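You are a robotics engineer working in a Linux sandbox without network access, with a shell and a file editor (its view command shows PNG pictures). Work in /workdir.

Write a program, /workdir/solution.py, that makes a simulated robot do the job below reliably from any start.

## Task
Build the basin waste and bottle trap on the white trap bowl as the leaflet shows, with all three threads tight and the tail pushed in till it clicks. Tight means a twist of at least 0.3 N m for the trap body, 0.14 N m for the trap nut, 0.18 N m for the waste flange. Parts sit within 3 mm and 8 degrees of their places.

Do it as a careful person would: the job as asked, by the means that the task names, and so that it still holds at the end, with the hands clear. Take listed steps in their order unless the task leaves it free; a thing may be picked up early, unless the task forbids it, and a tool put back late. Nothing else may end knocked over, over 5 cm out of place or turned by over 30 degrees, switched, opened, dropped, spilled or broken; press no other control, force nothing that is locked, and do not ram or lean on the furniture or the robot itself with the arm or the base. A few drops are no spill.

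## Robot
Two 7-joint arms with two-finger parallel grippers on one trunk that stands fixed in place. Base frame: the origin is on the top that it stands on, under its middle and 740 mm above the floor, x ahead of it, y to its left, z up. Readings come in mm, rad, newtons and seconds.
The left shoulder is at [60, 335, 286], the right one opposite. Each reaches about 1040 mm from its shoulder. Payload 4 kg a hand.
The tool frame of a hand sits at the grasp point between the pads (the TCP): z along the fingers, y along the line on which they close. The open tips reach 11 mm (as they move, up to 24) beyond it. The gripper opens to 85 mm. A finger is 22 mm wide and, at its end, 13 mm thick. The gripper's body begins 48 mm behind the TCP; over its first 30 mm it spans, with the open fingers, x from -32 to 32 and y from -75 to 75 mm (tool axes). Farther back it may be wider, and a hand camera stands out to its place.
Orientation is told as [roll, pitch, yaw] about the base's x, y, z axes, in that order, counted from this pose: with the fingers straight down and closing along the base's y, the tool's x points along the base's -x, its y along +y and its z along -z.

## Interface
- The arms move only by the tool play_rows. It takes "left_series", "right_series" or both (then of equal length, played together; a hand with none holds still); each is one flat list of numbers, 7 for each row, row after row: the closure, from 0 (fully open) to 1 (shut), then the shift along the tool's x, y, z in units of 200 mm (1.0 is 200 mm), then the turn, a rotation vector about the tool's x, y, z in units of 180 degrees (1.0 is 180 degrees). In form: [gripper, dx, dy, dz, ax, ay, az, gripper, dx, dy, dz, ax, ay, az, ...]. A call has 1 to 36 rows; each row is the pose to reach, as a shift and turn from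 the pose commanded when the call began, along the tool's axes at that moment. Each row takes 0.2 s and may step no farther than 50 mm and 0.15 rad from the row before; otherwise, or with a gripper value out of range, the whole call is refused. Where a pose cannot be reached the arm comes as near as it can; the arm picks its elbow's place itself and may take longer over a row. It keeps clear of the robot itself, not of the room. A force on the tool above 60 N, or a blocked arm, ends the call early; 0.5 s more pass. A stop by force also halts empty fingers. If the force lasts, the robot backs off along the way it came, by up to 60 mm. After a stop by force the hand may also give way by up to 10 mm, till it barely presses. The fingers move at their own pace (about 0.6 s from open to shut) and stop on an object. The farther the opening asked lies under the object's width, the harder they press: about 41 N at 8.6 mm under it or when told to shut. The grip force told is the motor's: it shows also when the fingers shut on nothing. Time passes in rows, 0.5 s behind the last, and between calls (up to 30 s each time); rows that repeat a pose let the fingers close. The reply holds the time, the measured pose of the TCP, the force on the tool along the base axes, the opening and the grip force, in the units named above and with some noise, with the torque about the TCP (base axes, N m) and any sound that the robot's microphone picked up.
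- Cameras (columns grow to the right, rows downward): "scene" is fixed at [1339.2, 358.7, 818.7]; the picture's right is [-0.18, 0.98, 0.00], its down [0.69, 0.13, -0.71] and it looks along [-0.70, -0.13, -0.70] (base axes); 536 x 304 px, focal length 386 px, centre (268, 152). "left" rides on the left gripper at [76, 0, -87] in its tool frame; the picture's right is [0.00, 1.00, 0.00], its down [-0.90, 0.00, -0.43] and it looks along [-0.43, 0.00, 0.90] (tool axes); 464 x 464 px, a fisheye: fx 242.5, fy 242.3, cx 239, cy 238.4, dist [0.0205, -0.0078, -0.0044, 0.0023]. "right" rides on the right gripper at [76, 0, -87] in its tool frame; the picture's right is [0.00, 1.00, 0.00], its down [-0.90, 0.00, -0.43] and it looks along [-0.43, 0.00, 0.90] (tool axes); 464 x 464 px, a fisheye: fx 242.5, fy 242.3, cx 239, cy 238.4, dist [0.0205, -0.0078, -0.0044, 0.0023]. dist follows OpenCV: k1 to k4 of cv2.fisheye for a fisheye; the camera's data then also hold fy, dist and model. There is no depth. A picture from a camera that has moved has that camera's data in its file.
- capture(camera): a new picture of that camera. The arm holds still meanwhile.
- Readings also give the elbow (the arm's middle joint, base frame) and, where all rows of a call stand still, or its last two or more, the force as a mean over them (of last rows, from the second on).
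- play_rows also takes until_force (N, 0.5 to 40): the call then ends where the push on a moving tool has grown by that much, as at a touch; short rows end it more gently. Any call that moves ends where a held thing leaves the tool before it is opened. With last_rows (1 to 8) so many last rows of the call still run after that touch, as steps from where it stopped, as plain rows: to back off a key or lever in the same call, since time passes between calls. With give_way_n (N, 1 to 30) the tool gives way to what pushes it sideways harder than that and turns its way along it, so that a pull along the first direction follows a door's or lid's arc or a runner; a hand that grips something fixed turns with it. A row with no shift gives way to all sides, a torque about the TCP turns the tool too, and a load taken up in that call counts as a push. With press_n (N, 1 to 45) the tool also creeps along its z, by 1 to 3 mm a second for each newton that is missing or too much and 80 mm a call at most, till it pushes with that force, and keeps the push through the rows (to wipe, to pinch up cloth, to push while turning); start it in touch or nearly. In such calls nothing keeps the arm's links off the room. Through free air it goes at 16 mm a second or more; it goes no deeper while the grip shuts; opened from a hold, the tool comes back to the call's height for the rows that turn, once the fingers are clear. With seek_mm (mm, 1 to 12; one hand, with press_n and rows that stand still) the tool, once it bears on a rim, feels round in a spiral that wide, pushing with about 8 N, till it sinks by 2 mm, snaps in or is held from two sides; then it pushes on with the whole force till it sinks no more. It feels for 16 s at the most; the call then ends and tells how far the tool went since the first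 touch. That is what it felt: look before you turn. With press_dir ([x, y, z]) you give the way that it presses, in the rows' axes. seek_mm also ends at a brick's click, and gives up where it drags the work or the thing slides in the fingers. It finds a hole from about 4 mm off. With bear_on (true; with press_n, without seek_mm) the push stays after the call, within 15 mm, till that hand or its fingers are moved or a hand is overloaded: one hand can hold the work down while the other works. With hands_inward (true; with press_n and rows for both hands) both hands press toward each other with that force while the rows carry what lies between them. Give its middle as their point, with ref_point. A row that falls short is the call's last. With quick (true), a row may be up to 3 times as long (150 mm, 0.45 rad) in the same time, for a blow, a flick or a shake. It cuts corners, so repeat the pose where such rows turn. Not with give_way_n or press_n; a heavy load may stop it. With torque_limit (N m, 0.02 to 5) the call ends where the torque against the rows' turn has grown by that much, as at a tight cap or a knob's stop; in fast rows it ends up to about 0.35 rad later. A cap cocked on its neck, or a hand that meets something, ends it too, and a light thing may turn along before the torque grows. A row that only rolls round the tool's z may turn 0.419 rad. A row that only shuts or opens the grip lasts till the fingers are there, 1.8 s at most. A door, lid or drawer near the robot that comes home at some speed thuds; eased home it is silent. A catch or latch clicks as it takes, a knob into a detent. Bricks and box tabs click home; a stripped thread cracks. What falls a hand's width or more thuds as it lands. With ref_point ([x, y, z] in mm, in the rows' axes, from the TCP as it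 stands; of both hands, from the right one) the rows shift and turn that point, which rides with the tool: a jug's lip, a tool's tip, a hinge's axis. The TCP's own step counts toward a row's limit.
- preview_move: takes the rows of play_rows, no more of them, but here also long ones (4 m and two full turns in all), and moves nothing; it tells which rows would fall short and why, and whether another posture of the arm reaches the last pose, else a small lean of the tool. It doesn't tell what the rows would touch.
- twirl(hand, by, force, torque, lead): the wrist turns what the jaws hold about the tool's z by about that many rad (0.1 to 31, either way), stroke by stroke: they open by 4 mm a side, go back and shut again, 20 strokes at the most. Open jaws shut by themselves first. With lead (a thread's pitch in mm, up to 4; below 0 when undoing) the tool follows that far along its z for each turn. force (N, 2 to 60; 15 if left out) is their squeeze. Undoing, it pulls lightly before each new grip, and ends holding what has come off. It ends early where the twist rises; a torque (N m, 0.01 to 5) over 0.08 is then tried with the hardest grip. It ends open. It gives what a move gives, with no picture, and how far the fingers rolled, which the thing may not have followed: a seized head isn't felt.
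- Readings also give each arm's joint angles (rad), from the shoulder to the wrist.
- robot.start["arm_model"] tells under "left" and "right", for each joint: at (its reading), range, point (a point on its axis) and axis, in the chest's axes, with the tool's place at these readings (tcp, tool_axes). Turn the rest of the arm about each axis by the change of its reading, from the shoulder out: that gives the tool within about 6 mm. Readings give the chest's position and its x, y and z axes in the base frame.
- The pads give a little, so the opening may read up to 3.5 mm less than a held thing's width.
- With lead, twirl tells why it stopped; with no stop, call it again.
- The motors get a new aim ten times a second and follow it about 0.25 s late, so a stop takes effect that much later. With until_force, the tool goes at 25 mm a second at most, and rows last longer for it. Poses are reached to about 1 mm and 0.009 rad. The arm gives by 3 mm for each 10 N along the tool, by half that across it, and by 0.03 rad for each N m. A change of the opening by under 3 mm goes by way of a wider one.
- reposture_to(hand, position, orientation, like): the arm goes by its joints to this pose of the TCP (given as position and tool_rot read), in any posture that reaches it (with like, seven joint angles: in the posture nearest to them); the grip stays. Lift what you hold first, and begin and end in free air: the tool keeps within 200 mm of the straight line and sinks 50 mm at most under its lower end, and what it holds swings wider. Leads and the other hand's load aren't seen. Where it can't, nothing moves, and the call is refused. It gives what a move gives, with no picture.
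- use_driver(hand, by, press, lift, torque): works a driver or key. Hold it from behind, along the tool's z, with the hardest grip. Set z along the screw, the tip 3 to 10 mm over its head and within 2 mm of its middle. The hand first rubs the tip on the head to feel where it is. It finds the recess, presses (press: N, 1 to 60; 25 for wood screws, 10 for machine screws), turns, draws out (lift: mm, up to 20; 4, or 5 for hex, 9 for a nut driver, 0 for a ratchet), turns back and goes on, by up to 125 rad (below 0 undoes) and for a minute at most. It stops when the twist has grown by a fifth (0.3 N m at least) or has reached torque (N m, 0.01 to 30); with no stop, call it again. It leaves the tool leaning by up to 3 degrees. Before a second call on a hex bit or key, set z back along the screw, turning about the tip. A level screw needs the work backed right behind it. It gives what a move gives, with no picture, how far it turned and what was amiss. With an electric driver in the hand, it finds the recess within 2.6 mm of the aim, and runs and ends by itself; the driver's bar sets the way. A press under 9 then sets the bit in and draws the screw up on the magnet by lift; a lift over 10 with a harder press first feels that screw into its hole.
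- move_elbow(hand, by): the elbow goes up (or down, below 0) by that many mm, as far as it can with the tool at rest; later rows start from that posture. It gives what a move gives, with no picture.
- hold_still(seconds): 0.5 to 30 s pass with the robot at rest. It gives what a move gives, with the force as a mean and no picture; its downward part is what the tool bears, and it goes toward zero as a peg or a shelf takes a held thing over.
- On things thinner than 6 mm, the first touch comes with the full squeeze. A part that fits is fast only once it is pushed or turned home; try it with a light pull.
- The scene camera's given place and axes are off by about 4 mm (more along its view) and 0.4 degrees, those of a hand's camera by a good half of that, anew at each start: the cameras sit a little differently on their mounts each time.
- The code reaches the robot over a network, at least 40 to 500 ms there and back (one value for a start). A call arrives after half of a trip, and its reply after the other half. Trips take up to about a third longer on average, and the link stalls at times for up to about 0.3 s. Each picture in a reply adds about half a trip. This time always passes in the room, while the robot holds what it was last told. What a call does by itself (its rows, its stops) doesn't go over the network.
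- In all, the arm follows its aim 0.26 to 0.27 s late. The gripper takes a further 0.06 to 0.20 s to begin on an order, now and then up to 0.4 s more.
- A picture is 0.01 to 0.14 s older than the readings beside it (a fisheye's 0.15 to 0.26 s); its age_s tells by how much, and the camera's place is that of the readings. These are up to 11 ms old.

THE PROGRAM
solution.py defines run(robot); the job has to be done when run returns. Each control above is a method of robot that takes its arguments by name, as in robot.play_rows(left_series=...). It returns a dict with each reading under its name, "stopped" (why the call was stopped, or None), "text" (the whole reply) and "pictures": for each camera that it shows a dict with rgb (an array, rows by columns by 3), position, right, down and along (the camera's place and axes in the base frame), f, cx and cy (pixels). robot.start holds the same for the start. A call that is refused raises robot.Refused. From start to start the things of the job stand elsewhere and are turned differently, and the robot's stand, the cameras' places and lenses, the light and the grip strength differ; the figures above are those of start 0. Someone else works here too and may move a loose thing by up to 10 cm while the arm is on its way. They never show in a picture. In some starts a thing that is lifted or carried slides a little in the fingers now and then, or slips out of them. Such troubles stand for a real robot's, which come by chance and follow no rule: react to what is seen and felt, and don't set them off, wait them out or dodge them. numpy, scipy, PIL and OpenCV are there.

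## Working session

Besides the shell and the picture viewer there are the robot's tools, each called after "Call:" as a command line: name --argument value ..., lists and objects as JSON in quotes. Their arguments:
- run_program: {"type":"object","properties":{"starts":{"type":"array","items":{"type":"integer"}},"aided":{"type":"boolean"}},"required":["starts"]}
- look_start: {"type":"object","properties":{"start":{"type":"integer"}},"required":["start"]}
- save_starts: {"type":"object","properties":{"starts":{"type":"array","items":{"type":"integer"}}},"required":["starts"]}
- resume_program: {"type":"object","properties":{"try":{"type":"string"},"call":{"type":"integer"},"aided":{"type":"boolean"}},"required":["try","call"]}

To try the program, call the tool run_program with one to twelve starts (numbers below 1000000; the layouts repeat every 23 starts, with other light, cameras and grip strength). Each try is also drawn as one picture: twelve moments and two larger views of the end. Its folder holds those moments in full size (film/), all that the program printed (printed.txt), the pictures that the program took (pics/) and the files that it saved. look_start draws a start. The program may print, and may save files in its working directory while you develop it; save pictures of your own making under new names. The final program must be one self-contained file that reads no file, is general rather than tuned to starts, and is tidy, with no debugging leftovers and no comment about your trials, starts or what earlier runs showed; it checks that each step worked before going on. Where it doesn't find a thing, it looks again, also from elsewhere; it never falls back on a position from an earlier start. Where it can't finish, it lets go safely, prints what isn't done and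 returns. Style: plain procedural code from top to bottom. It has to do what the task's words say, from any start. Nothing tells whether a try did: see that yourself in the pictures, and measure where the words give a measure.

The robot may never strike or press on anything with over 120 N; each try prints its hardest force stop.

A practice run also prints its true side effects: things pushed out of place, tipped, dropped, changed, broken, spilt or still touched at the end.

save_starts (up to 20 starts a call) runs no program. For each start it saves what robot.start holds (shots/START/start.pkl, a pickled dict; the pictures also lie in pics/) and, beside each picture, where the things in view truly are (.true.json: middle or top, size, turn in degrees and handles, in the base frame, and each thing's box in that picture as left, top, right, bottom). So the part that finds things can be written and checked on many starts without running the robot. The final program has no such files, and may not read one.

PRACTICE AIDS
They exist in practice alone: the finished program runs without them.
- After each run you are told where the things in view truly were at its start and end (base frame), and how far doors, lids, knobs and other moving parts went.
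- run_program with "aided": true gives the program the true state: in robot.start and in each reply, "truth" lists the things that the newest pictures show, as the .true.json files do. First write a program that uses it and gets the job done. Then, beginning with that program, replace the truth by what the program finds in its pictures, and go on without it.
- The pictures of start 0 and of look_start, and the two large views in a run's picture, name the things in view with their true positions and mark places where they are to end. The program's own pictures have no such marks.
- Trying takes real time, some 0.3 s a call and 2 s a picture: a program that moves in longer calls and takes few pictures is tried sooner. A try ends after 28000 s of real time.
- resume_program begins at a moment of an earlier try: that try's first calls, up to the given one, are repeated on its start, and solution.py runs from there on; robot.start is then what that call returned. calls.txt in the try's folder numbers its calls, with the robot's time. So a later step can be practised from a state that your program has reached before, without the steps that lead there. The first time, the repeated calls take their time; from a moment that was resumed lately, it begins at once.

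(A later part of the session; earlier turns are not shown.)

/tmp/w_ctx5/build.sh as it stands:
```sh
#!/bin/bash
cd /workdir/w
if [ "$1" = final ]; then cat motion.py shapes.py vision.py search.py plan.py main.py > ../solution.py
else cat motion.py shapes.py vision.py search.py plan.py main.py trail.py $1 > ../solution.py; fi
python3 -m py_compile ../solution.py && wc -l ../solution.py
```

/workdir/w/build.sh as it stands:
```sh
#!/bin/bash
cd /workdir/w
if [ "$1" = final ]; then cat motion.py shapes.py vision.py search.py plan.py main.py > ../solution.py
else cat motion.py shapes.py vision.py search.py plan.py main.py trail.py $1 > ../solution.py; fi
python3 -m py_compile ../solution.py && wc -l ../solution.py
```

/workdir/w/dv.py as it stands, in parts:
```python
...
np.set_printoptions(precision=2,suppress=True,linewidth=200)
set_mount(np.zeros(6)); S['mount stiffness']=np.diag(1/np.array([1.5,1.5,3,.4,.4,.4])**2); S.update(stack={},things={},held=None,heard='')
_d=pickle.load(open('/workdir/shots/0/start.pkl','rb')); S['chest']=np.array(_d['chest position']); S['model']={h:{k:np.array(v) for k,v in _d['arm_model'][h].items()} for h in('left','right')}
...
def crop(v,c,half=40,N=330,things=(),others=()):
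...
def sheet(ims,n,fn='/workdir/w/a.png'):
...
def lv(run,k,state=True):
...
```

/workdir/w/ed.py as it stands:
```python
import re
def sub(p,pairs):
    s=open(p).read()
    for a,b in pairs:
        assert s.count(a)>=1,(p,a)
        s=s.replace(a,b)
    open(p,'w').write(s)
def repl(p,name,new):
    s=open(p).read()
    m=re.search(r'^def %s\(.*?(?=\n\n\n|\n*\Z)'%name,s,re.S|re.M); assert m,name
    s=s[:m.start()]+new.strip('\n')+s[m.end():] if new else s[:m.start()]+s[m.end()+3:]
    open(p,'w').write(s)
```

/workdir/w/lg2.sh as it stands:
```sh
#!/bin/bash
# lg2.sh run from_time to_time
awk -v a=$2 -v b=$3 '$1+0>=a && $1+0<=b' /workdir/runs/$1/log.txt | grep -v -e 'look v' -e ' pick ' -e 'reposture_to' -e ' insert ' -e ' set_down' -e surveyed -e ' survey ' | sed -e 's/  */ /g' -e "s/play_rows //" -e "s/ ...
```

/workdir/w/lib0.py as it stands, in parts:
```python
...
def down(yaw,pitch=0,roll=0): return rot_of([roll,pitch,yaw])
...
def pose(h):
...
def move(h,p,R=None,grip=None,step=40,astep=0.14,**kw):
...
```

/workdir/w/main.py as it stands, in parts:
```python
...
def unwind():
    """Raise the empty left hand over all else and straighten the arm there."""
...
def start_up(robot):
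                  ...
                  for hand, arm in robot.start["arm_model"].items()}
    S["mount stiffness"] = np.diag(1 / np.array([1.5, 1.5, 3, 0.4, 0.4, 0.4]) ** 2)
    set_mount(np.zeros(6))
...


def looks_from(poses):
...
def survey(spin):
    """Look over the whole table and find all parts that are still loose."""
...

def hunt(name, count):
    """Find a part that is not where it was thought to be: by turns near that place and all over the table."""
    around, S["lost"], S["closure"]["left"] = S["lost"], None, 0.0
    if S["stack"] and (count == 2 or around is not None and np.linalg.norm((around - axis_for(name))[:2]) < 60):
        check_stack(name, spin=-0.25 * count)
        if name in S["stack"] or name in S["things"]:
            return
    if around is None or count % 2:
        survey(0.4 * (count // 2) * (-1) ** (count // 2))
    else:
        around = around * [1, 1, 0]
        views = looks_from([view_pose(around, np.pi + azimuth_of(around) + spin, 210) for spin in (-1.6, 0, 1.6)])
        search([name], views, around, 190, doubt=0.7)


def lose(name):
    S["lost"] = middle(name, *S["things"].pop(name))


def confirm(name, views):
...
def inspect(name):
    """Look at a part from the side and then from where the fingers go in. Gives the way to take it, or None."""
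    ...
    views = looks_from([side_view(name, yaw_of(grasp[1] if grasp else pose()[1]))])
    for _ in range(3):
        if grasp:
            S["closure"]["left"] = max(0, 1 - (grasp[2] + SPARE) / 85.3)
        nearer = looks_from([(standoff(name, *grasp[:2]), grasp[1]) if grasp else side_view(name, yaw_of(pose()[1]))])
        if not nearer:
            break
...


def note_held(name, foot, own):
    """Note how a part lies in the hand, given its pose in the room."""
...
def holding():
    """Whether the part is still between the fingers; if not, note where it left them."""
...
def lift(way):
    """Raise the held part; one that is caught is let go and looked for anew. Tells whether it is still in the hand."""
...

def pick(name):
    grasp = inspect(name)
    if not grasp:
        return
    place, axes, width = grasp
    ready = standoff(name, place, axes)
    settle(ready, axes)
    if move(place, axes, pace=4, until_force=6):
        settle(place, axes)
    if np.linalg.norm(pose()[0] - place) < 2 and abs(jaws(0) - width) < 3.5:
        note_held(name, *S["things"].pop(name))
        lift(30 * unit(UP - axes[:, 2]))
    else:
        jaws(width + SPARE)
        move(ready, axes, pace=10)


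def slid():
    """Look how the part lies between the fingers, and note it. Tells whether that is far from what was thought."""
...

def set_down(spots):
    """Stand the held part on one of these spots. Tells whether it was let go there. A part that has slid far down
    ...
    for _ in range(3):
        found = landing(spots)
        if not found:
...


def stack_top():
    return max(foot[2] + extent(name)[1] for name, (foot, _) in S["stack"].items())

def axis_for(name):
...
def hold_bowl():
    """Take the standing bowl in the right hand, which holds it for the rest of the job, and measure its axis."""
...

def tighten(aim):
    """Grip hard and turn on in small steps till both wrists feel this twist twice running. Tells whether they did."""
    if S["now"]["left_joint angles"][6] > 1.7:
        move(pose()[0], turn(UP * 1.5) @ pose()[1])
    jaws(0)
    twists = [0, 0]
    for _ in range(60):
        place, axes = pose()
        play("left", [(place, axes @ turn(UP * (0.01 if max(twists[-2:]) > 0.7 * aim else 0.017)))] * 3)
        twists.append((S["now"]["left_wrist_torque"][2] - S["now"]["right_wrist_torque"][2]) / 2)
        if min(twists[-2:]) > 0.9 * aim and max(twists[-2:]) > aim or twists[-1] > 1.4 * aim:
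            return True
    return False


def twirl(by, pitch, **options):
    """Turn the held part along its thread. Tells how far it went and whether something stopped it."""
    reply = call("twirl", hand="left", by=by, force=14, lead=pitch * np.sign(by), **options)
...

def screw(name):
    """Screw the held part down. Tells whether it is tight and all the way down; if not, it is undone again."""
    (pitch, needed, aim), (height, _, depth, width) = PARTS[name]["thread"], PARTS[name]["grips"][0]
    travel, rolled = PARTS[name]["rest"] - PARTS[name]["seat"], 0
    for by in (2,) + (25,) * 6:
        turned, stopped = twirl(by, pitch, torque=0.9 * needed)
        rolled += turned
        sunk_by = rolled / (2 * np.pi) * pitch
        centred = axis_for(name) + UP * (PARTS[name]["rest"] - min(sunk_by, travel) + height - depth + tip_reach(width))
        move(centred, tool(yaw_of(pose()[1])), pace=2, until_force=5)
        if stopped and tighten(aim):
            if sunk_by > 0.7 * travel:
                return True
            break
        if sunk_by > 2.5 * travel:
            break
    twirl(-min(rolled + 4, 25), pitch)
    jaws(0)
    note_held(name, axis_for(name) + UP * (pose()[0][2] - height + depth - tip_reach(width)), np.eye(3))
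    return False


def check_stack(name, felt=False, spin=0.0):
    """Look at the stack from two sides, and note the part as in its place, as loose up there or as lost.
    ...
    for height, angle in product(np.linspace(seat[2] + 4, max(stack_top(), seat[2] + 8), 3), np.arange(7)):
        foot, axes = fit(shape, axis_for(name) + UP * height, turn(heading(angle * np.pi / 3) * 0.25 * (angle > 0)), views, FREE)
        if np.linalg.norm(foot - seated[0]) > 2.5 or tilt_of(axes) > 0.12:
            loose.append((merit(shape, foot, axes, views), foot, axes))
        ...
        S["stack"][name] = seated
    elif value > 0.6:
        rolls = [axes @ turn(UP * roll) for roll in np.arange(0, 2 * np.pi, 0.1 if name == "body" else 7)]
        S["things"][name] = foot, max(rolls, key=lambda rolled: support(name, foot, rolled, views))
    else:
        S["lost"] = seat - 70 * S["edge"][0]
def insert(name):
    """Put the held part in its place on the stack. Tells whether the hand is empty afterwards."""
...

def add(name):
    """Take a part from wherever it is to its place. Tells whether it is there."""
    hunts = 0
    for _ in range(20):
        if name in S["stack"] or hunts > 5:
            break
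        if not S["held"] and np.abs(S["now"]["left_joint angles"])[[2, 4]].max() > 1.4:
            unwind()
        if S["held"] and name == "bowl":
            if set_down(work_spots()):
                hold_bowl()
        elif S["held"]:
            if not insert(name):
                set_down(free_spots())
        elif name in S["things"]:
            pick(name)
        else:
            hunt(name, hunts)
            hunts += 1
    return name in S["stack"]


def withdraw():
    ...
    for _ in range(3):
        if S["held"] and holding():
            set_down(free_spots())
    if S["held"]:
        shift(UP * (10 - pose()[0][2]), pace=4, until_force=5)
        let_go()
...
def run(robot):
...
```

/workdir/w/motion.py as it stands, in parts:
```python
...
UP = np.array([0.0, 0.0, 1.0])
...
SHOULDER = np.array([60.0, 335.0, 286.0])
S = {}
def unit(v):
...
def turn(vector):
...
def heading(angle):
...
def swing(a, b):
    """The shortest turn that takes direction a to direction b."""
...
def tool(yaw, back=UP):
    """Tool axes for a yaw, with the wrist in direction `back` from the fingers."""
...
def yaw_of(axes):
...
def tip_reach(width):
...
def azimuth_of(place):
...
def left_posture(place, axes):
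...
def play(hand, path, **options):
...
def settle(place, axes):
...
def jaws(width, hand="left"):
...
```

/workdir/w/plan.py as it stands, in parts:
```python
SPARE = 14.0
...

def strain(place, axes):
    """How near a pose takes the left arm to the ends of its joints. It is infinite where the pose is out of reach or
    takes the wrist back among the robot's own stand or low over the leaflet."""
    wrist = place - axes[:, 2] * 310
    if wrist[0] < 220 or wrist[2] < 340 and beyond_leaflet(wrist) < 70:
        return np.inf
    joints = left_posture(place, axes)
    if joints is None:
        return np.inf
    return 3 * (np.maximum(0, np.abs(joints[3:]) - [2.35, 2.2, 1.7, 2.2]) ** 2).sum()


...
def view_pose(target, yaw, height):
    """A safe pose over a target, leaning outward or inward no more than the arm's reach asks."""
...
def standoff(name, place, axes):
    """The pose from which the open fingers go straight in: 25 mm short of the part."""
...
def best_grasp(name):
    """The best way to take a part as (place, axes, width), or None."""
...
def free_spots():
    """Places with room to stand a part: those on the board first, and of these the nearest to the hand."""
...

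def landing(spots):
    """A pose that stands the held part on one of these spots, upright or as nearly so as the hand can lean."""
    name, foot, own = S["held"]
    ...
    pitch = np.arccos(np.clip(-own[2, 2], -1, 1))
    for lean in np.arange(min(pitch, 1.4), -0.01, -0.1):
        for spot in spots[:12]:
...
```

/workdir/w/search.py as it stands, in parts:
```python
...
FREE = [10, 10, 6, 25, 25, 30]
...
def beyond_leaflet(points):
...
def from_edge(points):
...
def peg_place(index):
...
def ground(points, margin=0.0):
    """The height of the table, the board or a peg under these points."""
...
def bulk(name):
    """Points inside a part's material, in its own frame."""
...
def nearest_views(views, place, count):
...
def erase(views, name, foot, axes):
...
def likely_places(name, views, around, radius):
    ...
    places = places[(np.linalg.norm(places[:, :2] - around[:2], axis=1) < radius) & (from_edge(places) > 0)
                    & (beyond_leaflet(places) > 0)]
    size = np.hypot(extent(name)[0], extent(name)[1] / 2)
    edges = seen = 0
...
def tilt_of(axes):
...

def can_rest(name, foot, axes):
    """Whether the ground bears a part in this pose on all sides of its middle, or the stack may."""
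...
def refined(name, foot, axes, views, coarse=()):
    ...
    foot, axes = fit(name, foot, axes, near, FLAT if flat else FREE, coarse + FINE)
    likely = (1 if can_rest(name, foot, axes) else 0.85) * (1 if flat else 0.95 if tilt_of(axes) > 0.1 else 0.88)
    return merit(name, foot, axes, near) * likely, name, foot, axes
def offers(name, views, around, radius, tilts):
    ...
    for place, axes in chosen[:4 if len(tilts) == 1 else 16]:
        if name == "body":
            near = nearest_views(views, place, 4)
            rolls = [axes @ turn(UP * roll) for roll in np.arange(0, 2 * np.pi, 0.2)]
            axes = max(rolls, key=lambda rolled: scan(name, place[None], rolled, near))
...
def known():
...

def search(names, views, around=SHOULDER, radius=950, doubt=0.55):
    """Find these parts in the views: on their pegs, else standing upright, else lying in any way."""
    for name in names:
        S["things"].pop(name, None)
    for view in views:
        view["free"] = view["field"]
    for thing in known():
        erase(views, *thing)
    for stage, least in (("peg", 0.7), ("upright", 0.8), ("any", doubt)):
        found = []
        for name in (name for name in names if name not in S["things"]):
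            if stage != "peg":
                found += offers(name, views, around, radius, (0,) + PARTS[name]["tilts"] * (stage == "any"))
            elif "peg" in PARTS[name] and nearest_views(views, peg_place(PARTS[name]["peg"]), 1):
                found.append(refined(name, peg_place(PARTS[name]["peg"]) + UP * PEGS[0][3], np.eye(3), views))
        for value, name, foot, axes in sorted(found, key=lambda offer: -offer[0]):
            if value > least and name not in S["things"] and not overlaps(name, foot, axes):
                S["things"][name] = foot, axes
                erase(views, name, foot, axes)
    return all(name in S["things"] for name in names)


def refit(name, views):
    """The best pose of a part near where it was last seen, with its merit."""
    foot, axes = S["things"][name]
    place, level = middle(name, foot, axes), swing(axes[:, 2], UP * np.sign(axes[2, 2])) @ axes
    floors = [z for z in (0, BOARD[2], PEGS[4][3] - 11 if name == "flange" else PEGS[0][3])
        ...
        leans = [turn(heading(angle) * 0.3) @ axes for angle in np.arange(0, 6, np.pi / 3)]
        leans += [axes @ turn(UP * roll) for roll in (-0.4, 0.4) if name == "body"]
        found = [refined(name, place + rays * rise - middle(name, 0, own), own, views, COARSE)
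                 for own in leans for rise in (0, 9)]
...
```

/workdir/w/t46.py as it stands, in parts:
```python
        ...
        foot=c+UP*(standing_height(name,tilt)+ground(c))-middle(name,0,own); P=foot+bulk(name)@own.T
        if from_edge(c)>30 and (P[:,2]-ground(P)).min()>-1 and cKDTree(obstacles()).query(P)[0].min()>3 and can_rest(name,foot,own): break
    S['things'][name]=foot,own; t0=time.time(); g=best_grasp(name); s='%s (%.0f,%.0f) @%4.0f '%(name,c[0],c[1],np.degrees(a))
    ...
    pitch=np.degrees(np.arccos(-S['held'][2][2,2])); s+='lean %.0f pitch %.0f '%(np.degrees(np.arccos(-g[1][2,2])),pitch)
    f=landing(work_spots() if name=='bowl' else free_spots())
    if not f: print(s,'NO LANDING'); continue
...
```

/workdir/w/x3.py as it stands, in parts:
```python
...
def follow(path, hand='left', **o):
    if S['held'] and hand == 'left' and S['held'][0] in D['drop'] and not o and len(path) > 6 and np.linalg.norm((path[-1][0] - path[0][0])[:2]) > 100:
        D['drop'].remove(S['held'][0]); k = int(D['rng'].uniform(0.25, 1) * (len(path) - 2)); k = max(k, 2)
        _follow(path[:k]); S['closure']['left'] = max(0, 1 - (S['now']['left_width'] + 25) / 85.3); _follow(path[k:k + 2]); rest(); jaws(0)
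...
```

```bash
cd /workdir; rm -rf /tmp/w_ctx7; cp -r w /tmp/w_ctx7; cat > /tmp/e1.py <<'E'
exec(open('w/ed.py').read())
sub('w/search.py',[('''                    & (beyond_leaflet(places) > 0)]
''','''                    & (beyond_leaflet(places) > 0) & (places[:, 0] > 200)]
''')])
repl('w/search.py','search','''def search(names, views, around=SHOULDER, radius=950, doubt=0.55):
    """Find these parts in the views: on their pegs, else standing upright, else lying as they are apt to; a part that is
    hunted for may be propped up in any way. Places where it was looked for in vain count for less."""
    for name in names:
        S["things"].pop(name, None)
    for view in views:
        view["free"] = view["field"]
    for thing in known():
        erase(views, *thing)
    found = []
    for stage, least in (("peg", 0.7), ("upright", 0.8), ("lying", 0.85), ("propped", doubt)):
        found = found if stage == "propped" else []
        for name in (name for name in names if name not in S["things"]):
            apt = (0,) + PARTS[name]["tilts"]
            others = [tilt for tilt in range(18, 180, 18) if np.abs(np.array(apt) - tilt).min() > 9]
            if stage == "peg":
                if "peg" in PARTS[name] and nearest_views(views, peg_place(PARTS[name]["peg"]), 1):
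                    found.append(refined(name, peg_place(PARTS[name]["peg"]) + UP * PEGS[0][3], np.eye(3), views))
            elif stage != "propped" or name in S["in vain"]:
                found += offers(name, views, around, radius, {"upright": (0,), "lying": apt, "propped": others}[stage])
        for value, name, foot, axes in sorted(map(discounted, found), key=lambda offer: -offer[0]):
            if value > least and name not in S["things"] and not overlaps(name, foot, axes):
                S["things"][name] = foot, axes
                erase(views, name, foot, axes)
    return all(name in S["things"] for name in names)
''')
sub('w/search.py',[('''def search(names''','''def discounted(offer):
    value, name, foot, axes = offer
    misses = sum(np.linalg.norm(middle(name, foot, axes) - place) < 25 for place in S["in vain"].get(name, ()))
    return value * 0.82 ** misses, name, foot, axes


def search(names''')])
sub('w/dv.py',[("S.update(stack={},","S['in vain']={}; S.update(stack={},")])
E
python3 /tmp/e1.py
cat > w/t48.py <<'E'
# offline re-run of the searches in hunts: t48.py run [first_time last_time]
exec(open('w/dv.py').read())
import re
def cases(run):
    L=open(f'runs/{run}/log.txt').read().split('\n'); last=8; cur=None; out=[]
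    for l in L:
        m=re.search(r'hunt (\w+) (\d)',l)
        if m: cur=m[1]; ks=[]; sv=False
        if cur and ' survey ' in l: sv=True
        m=re.search(r'look v(\d+)',l)
        if m: last=int(m[1])
        if cur and ' search ' in l:
            if sv: ks=list(range(last+1,last+10)); last+=9
            else: ks=list(range(last-NV+1,last+1))
            out.append((float(l[:6]),cur,sv,ks,re.search(r'search (\w+)',l)[1],re.search(cur+r' (MISSING|\[[^|]*)',l)[1])); cur=None
    return out
NV=int(os.environ.get('NV',3))
for spec in sys.argv[1:]:
    run,*tt=spec.split(':')
    for t,name,sv,ks,ok,old in cases(run):
        if tt and not float(tt[0])<=t<=float(tt[1]): continue
        V=[lv(run,k) for k in ks]; tr=[v['truth'][name] for v in V if name in v['truth']]
        S['in vain']={name:[]}; t0=time.process_time()
        if sv: search([n for n in PARTS if n not in S['stack']],V)
        else: search([name],V,np.mean([v['now']['left_position'] for v in V],0)*[1,1,0],190,doubt=0.7)
        r=S['things'].get(name)
        print(run[-3:],t,name,'sv' if sv else 'loc','old',old.strip(),'| new',r and (middle(name,*r).round(),'T%.0f m%.2f'%(np.degrees(tilt_of(r[1])),merit(name,*r,nearest_views(V,middle(name,*r),4)))),'| true',tr and (tr[-1]['centre'],tr[-1]['tilt']),'cpu %.0f'%(time.process_time()-t0),flush=True)
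E
(python3 w/t48.py 025_start114:400:500 025_start119:330:370 > /tmp/a0.txt &  python3 w/t48.py 025_start121:550:600 025_start120:1640:1780 > /tmp/a1.txt; wait); cat /tmp/a0.txt /tmp/a1.txt
```

```text
114 433.5 body loc old MISSING | new (array([469.,  72.,  46.]), 'T52 m1.02') | true ([478.0, 72.0, 52.0], 53) cpu 53
114 492.8 body sv old MISSING | new (array([468.,  72.,  48.]), 'T50 m1.07') | true ([477.0, 72.0, 52.0], 53) cpu 220
119 365.9 body loc old MISSING | new None | true ([404.0, 35.0, 96.0], 17) cpu 62
121 591.6 body sv old MISSING | new (array([599., 210.,  33.]), 'T108 m1.01') | true ([598.0, 221.0, 33.0], 109) cpu 200
120 1675.8 cover sv old [636.4 338.5 2.1] T14.0@-57 | new (array([638., 336.,  15.]), 'T14 m0.87') | true ([396.0, 74.0, 14.0], 44) cpu 43
120 1728.9 cover loc old MISSING | new None | true ([396.0, 74.0, 14.0], 44) cpu 12
120 1776.4 cover sv old [636.7 340.3 5.0] T17.0@-67 | new (array([638., 337.,  17.]), 'T17 m0.87') | true ([396.0, 74.0, 14.0], 44) cpu 45
```

```bash
cd /workdir; cat > /tmp/e1.py <<'E'
exec(open('w/ed.py').read())
repl('w/search.py','can_rest','''def rest_odds(name, foot, axes):
    """How likely a pose is, seeing whether the part sinks into the ground and is borne on all sides of its middle."""
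    points = foot + bulk(name) @ axes.T
    depth = (ground(points, -3) - points[:, 2]).max()
    if depth > 4:
        return 0.85 if depth < 11 else 0.55
    if S["stack"] and np.linalg.norm((points.mean(0) - S["stack"]["bowl"][0])[:2]) < 70:
        return 1
    touching = points[points[:, 2] - ground(points, 1.5) < 5] - middle(name, foot, axes)
    return 1 if all((touching @ heading(angle) > -4).any() for angle in np.arange(0, 6.2, 0.4)) else 0.85
''')
sub('w/search.py',[("(1 if can_rest(name, foot, axes) else 0.85) * (1 if","rest_odds(name, foot, axes) * (1 if")])
sub('w/t46.py',[("can_rest(name,foot,own)","rest_odds(name,foot,own)==1")])
E
python3 /tmp/e1.py; grep -n can_rest w/{search,plan,main,vision}.py; python3 w/t48.py 025_start120:1640:1680; cat > /tmp/t.py <<'E'
exec(open('w/dv.py').read())
ims=[]
for run,ks,c in (('025_start120',(114,120,121,122),(396,74,14)),):
    for k in ks:
        v=lv(run,k); ims.append(crop(v,c,70,270))
for k in (31,32): 
    v=lv('025_start119',k); ims.append(crop(v,(408,35,95),60,270,[('barrel',np.array([408.6,33.9,50.9]),swing(UP,heading(1.5)*.2+UP))]))
V=[lv('025_start119',k) for k in (31,32)]
f,a=fit('barrel',np.array([408.6,33.9,50.9]),swing(UP,heading(1.5)*.2+UP),V,FREE)
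r=max([a@turn(UP*x) for x in np.arange(0,6.28,.1)],key=lambda r:support('body',f,r,V))
S['things']['body']=f,r; print(merit('barrel',f,a,V),merit('body',f,r,V)); b=refit('body',V); print(b[0],b[2],np.degrees(tilt_of(b[3])))
for v in V: ims.append(crop(v,(408,35,95),60,270,[('body',b[2],b[3])]))
sheet(ims,4)
E
python3 /tmp/t.py
```

```text
120 1675.8 cover sv old [636.4 338.5 2.1] T14.0@-57 | new (array([ 237., -154.,   14.]), 'T12 m0.59') | true ([396.0, 74.0, 14.0], 44) cpu 41
0.5732537857169269 0.5341652130382009
0.6843340317799429 [409.13  33.89  55.97] 16.983046078184767
```

View /workdir/w/a.png

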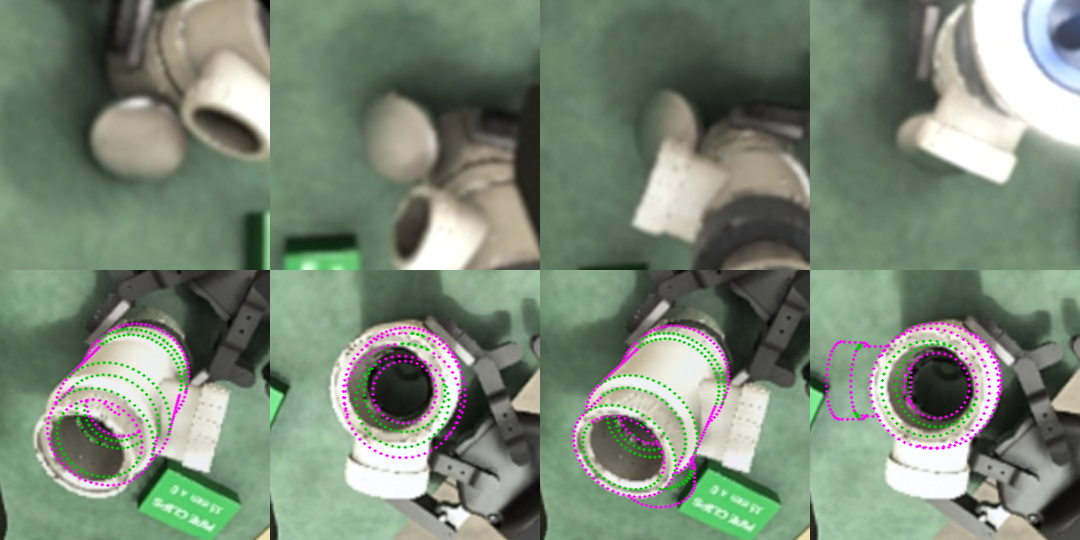

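```bash
cd /workdir; cat > /tmp/e1.py <<'E'
exec(open('w/ed.py').read())
repl('w/plan.py','strain','''def strain(place, axes):
    """How near a pose takes the left arm to the ends of its joints, or its elbow down to the work. It is infinite where
    the pose is out of reach or takes the wrist back to the robot's own stand or toward the leaflet and the wall."""
    wrist = place - axes[:, 2] * 310
    if wrist[0] < 220 or from_edge(wrist) > max(350, from_edge(place) + 25):
        return np.inf
    joints = left_posture(place, axes)
    if joints is None:
        return np.inf
    return 3 * (np.maximum(0, np.abs(joints[[1, 3, 4, 5, 6]]) - [1.15, 2.35, 2.2, 1.7, 2.2]) ** 2).sum()
''')
sub('w/plan.py',[('def landing(spots):','def landing(spots, most):'),
 ('upright or as nearly so as the hand can lean."""','upright or as nearly so as the hand can and may lean."""'),
 ('np.arange(min(pitch, 1.4), -0.01, -0.1)','np.arange(min(pitch, max(0, most)), -0.01, -0.1)')])
sub('w/main.py',[('def set_down(spots):','def set_down(spots, lean=1.4):'),('found = landing(spots)','found = landing(spots, lean)'),
 ('''    S["mount stiffness"] =''','''    S["in vain"] = {}
    S["mount stiffness"] ='''),
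 ('''        lift(30 * unit(UP - axes[:, 2]))''','''        S["in vain"].pop(name, None)
        lift(30 * unit(UP - axes[:, 2]))''')])
repl('w/main.py','hunt','''def hunt(name, count):
    """Find a part that is not where it was thought to be: by turns near that place or the stack, and all over the table."""
    around, S["lost"], S["closure"]["left"] = S["lost"], None, 0.0
    S["in vain"].setdefault(name, [])
    if S["stack"] and count == 2:
        around = axis_for(name)
    if S["stack"] and around is not None and np.linalg.norm((around - axis_for(name))[:2]) < 60:
        check_stack(name, spin=-0.25 * count)
        if name in S["stack"] or name in S["things"]:
            return
    if around is None or count % 2:
        survey(0.4 * (count // 2) * (-1) ** (count // 2))
    else:
        around = around * [1, 1, 0]
        yaws = np.pi + azimuth_of(around) + np.array([-2.1, -0.7, 0.7, 2.1])
        views = looks_from([view_pose(around - 50 * heading(yaw), yaw, 200) for yaw in yaws])
        search([name], views, around, 190, doubt=0.7)
''')
repl('w/main.py','lose','''def lose(name):
    S["lost"] = middle(name, *S["things"].pop(name))
    S["in vain"].setdefault(name, []).append(S["lost"])
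''')
repl('w/main.py','tighten','''def tighten(aim):
    """Grip hard and turn on in small steps till both wrists feel this twist, or nearly this and the fingers slip.
    Gives the twist that two readings have shown."""
    if S["now"]["left_joint angles"][6] > 1.7:
        move(pose()[0], turn(UP * 1.5) @ pose()[1])
    jaws(0)
    twists = [0, 0]
    for _ in range(60):
        place, axes = pose()
        play("left", [(place, axes @ turn(UP * (0.01 if max(twists[-2:]) > 0.7 * aim else 0.017)))] * 3)
        twists.append((S["now"]["left_wrist_torque"][2] - S["now"]["right_wrist_torque"][2]) / 2)
        if min(twists[-2:]) > 0.9 * aim and max(twists[-2:]) > aim or twists[-1] > 1.4 * aim:
            return aim
        if sorted(twists)[-2] > 0.75 * aim and np.argmax(twists) < len(twists) - 12:
            break
    return sorted(twists)[-2]
''')
repl('w/main.py','screw','''def screw(name):
    """Screw the held part down. Tells whether it is tight and all the way down; if not, it is undone again."""
    (pitch, needed, aim), (height, _, depth, width) = PARTS[name]["thread"], PARTS[name]["grips"][0]
    travel, rolled, twists = PARTS[name]["rest"] - PARTS[name]["seat"], 0, []
    for by in (2,) + (25,) * 6:
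        turned, stopped = twirl(by, pitch, torque=0.9 * needed)
        rolled += turned
        sunk_by = rolled / (2 * np.pi) * pitch
        centred = axis_for(name) + UP * (PARTS[name]["rest"] - min(sunk_by, travel) + height - depth + tip_reach(width))
        move(centred, tool(yaw_of(pose()[1])), pace=2, until_force=5)
        if stopped:
            twists.append(tighten(aim))
            if max(twists) > (0.7 * aim if len(twists) < 2 else 1.15 * needed):
                if sunk_by > 0.7 * travel:
                    return True
                break
        if sunk_by > 2.5 * travel:
            break
    twirl(-min(rolled + 4, 25), pitch)
    jaws(0)
    note_held(name, axis_for(name) + UP * (pose()[0][2] - height + depth - tip_reach(width)), np.eye(3))
    return False
''')
sub('w/main.py',[('''        foot, axes = fit(shape, axis_for(name) + UP * height, turn(heading(angle * np.pi / 3) * 0.25 * (angle > 0)), views, FREE)
''','''        leaning = turn(heading(angle * np.pi / 3) * 0.25 * (angle > 0))
        foot, axes = fit(shape, axis_for(name) + UP * height, leaning, views, FREE, COARSE * (name == "body") + FINE)
'''),
('''    elif value > 0.6:
        rolls = [axes @ turn(UP * roll) for roll in np.arange(0, 2 * np.pi, 0.1 if name == "body" else 7)]
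        S["things"][name] = foot, max(rolls, key=lambda rolled: support(name, foot, rolled, views))
''','''    elif value and discounted((value, name, foot, axes))[0] > 0.55:
        S["things"][name] = foot, best_roll(name, foot, axes, views)
''')])
sub('w/search.py',[('''def refit(name, views):''','''def best_roll(name, foot, axes, views):
    """A part's axes, turned about its own so that the body's outlet lies where the views show it."""
    rolls = [axes @ turn(UP * roll) for roll in np.arange(0, 2 * np.pi, 0.1 if name == "body" else 7)]
    return max(rolls, key=lambda rolled: support(name, foot, rolled, views))


def refit(name, views):'''),
('''        leans += [axes @ turn(UP * roll) for roll in (-0.4, 0.4) if name == "body"]
''','''        if name == "body":
            leans += [axes @ turn(UP * 0.4), axes @ turn(UP * -0.4), best_roll(name, foot, axes, views)]
''')])
repl('w/main.py','add','''def add(name):
    """Take a part from wherever it is to its place. Tells whether it is there."""
    hunts = balks = 0
    for _ in range(24):
        if name in S["stack"] or hunts > 5 or balks > 4:
            break
        if not S["held"] and np.abs(S["now"]["left_joint angles"])[[2, 4]].max() > 1.4:
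            unwind()
        if name in S["things"]:
            pick(name)
        elif not S["held"]:
            hunt(name, hunts)
            hunts += 1
        elif name == "bowl" or not insert(name):
            hunts = balks = 0 if balks == 0 else balks
    return name in S["stack"]
''')
repl('w/main.py','add','''def add(name):
    """Take a part from wherever it is to its place. Tells whether it is there."""
    hunts = 0
    for _ in range(24):
        if name in S["stack"] or hunts > 5:
            break
        if np.abs(S["now"]["left_joint angles"])[[2, 4]].max() > 1.4:
            unwind()
        if name not in S["things"]:
            hunt(name, hunts)
            hunts += 1
        elif pick(name):
            hunts = 0
            if name == "bowl":
                if put_away(work_spots):
                    hold_bowl()
            elif not insert(name):
                put_away(free_spots)
            if S["held"]:
                break
    return name in S["stack"]
''')
sub('w/main.py',[('''def stack_top():''','''def put_away(find_spots):
    """Set the held part down; each try that fails is followed by one elsewhere, with the hand leaning less.
    Tells whether the part was stood on the table."""
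    for skip, lean in ((0, 1.4), (2, 0.9), (4, 0.4), (0, 0)):
        if S["held"] and set_down(find_spots()[skip:], lean):
            return True
    return False


def stack_top():'''),
('def set_down(spots, lean=1.4):','def set_down(spots, lean):'),
('''    for _ in range(3):
        if S["held"] and holding():
            set_down(free_spots())
    if S["held"]:
''','''    if S["held"] and holding():
        put_away(free_spots)
    if S["held"]:
''')])
repl('w/main.py','pick','''def pick(name):
    """Take a part and lift it. Tells whether it is in the hand."""
    grasp = inspect(name)
    if not grasp:
        return False
    place, axes, width = grasp
    ready = standoff(name, place, axes)
    settle(ready, axes)
    if move(place, axes, pace=4, until_force=6):
        settle(place, axes)
    if np.linalg.norm(pose()[0] - place) < 2 and abs(jaws(0) - width) < 3.5:
        note_held(name, *S["things"].pop(name))
        S["in vain"].pop(name, None)
        return lift(30 * unit(UP - axes[:, 2]))
    jaws(width + SPARE)
    move(ready, axes, pace=10)
    return False
''')
sub('w/t46.py',[("else free_spots())","else free_spots(),1.4)")])
E
python3 /tmp/e1.py; sed -n '/^def add/,$p' w/main.py | head -30; cat > /tmp/t.py <<'E'
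exec(open('w/dv.py').read())
for run,ks,name in (('025_start119',(31,32),'body'),('025_start114',(35,36),'body'),('025_start121',(68,69),'body')):
    V=[lv(run,k) for k in ks]; S['closure']=dict(left=0,right=1); looks_over=lambda *a:V; S['things'].pop(name,None); check_stack(name)
    r=S['things'].get(name); print(run,name in S['stack'],r and (r[0],np.degrees(tilt_of(r[1])),merit(name,*r,V),refit(name,V)[0]))
    if r: g=best_grasp(name); print(g and g[0])
E
python3 /tmp/t.py
```

```text
def add(name):
    """Take a part from wherever it is to its place. Tells whether it is there."""
    hunts = 0
    for _ in range(24):
        if name in S["stack"] or hunts > 5:
            break
        if np.abs(S["now"]["left_joint angles"])[[2, 4]].max() > 1.4:
            unwind()
        if name not in S["things"]:
            hunt(name, hunts)
            hunts += 1
        elif pick(name):
            hunts = 0
            if name == "bowl":
                if put_away(work_spots):
                    hold_bowl()
            elif not insert(name):
                put_away(free_spots)
            if S["held"]:
                break
    return name in S["stack"]


def withdraw():
    """Set down what the left hand may still hold, and take both hands clear of the work."""
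    if S["held"] and holding():
        put_away(free_spots)
    if S["held"]:
        shift(UP * (10 - pose()[0][2]), pace=4, until_force=5)
        let_go()
025_start119 False (array([407.91,  33.74,  48.39]), np.float64(12.88091404167968), np.float64(0.534545015153459), np.float64(0.8683492721485037))
[409.47  52.87 132.29]
025_start114 False None
025_start121 False None
```

```bash
cd /workdir; (timeout 550 python3 w/t46.py 024_start102 1 22 tube tail body basket bowl > /tmp/a0.txt 2>&1 & timeout 550 python3 w/t46.py 024_start112 2 22 tube tail body basket bowl > /tmp/a1.txt 2>&1; wait); cat /tmp/a0.txt /tmp/a1.txt | sed 's/ 0.00//g; s/step [0-9.]* //'
```

```text
body (402,140) @ 118 lean 31 pitch 62 -> (456,244) rest tilt 0 err wx 274 j3 0.5 t2
body (465,324) @ 166 lean 24 pitch 72 -> (457,317) rest tilt 0 err wx 297 j3 0.7 t2
basket (485,91) @-122 lean 1 pitch 81 -> (447,244) rest tilt 24 err wx 224 j3 0.4 t14
tail (304,174) @ -15 lean 34 pitch 48 -> (441,262) rest tilt 0 err wx 271 j3 -0.0 t2
bowl (312,212) @ 127 lean 9 pitch 81 -> (407,43) rest tilt 24 err wx 282 j3 -0.1 t6
tail (474,248) @-127 lean 39 pitch 43 -> (456,249) rest tilt 0 err wx 275 j3 0.0 t2
body (585,225) @ 103 lean 47 pitch 43 -> (501,279) rest tilt 0 err wx 331 j3 0.6 t2
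tube (598,284) @ 136 lean 18 pitch 72 -> (502,275) rest tilt 0 err wx 327 j3 0.9 t2
tail (549,276) @ -79 lean 44 pitch 38 -> (500,286) rest tilt 0 err wx 310 j3 0.1 t1
body (367,211) @ 110 lean 31 pitch 62 -> (440,258) rest tilt 6 err wx 275 j3 0.7 t4
bowl (344,159) @ 142 lean 14 pitch 76 -> (408,38) rest tilt 17 err wx 269 j3 -0.1 t4
basket (528,81) @  97 lean 44 pitch 38 -> (456,249) rest tilt 0 err wx 291 j3 0.4 t2
body (349,124) @ -66 lean 20 pitch 76 -> (485,281) rest tilt 6 err wx 468 j3 0.2 t7
tube (354,131) @-178 lean 14 pitch 76 -> (442,260) rest tilt 0 err wx 234 j3 0.6 t2
basket (384,139) @-142 lean 16 pitch 76 -> (448,245) rest tilt 23 err wx 234 j3 0.8 t12
tail (445,286) @  48 lean 44 pitch 38 -> (472,325) rest tilt 0 err wx 312 j3 0.1 t2
basket (361,329) @ -92 lean 44 pitch 38 -> (442,263) rest tilt 0 err wx 300 j3 0.3 t2
tube (316,85) @  95 lean 28 pitch 62 -> (442,261) rest tilt 0 err 0.06 wx 267 j3 0.9 t2
tail (501,277) @  82 lean 39 pitch 43 -> (471,324) rest tilt 0 err wx 294 j3 0.2 t2
body (451,121) @-140 lean 24 pitch 72 -> (455,244) rest tilt 0 err wx 260 j3 0.7 t4
tube (392,104) @ -67 lean 20 pitch 110 -> (509,291) rest tilt 35 err wx 353 j3 0.7 t8
tail (498,321) @  99 lean 28 pitch 57 -> (471,350) rest tilt 0 err wx 289 j3 -0.4 t2
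bowl (310,91) @  57 lean 42 pitch 48 -> (405,37) rest tilt 0 err wx 284 j3 -0.2 t2
tail (357,114) @   4 lean 30 pitch 86 -> (499,299) rest tilt 17 err wx 330 j3 -0.6 t12
basket (460,229) @-141 lean 39 pitch 43 -> (455,249) rest tilt 0 err wx 265 j3 0.8 t2
bowl (328,67) @ 138 lean 18 pitch 72 -> (408,39) rest tilt 11 err wx 234 j3 -0.4 t4
body (469,229) @ -58 lean 42 pitch 48 -> (456,247) rest tilt 0 err wx 281 j3 0.4 t2
body (454,296) @ 121 lean 17 pitch 81 -> (457,302) rest tilt 1 err wx 290 j3 0.4 t3
body (641,195) @  96 lean 44 pitch 48 -> (455,249) rest tilt 0 err wx 259 j3 0.3 t2
basket (361,57) @-115  NO GRASP
body (326,149) @  -4 lean 49 pitch 43 -> (455,251) rest tilt 0 err wx 261 j3 0.4 t2
basket (471,309) @  90 lean 25 pitch 57 -> (454,320) rest tilt 0 err wx 260 j3 0.1 t2
basket (451,105) @-162 lean 17 pitch 91 -> (446,243) rest tilt 33 err wx 223 j3 0.2 t13
basket (343,69) @ -21 lean 24 pitch 100 -> (460,251) rest tilt 37 err wx 249 j3 0.3 t15
tail (399,202) @ -77 lean 24 pitch 62 -> (456,244) rest tilt 0 err wx 274 j3 -0.1 t3
basket (493,254) @-157 lean 39 pitch 43 -> (455,249) rest tilt 0 err wx 270 j3 1.9 t2
bowl (357,151) @  61 lean 33 pitch 57 -> (408,40) rest tilt 0 err wx 379 j3 -0.2 t2
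bowl (642,203) @-149 lean 47 pitch 43 -> (408,38) rest tilt 0 err wx 384 j3 -0.0 t1
bowl (451,266) @ 117 lean 9 pitch 81 -> (407,43) rest tilt 24 err wx 378 j3 -0.2 t6
basket (608,185) @  77 lean 44 pitch 38 -> (563,278) rest tilt 0 err wx 439 j3 -0.2 t2
body (359,181) @ -76 lean 27 pitch 67 -> (455,244) rest tilt 0 err wx 266 j3 0.3 t3
tube (291,299) @  62 lean 14 pitch 76 -> (482,302) rest tilt 0 err wx 343 j3 0.6 t3
body (383,154) @ 115 lean 31 pitch 62 -> (456,244) rest tilt 0 err wx 274 j3 0.3 t2
body (521,119) @  71 lean 47 pitch 43 -> (456,249) rest tilt 0 err wx 275 j3 0.2 t2
```

```bash
cd /workdir; sed -i 's/uniform(0.25, 1)/uniform(0.1, 1)/' w/x3.py; w/build.sh x3.py
```

```text
1684 ../solution.py
```

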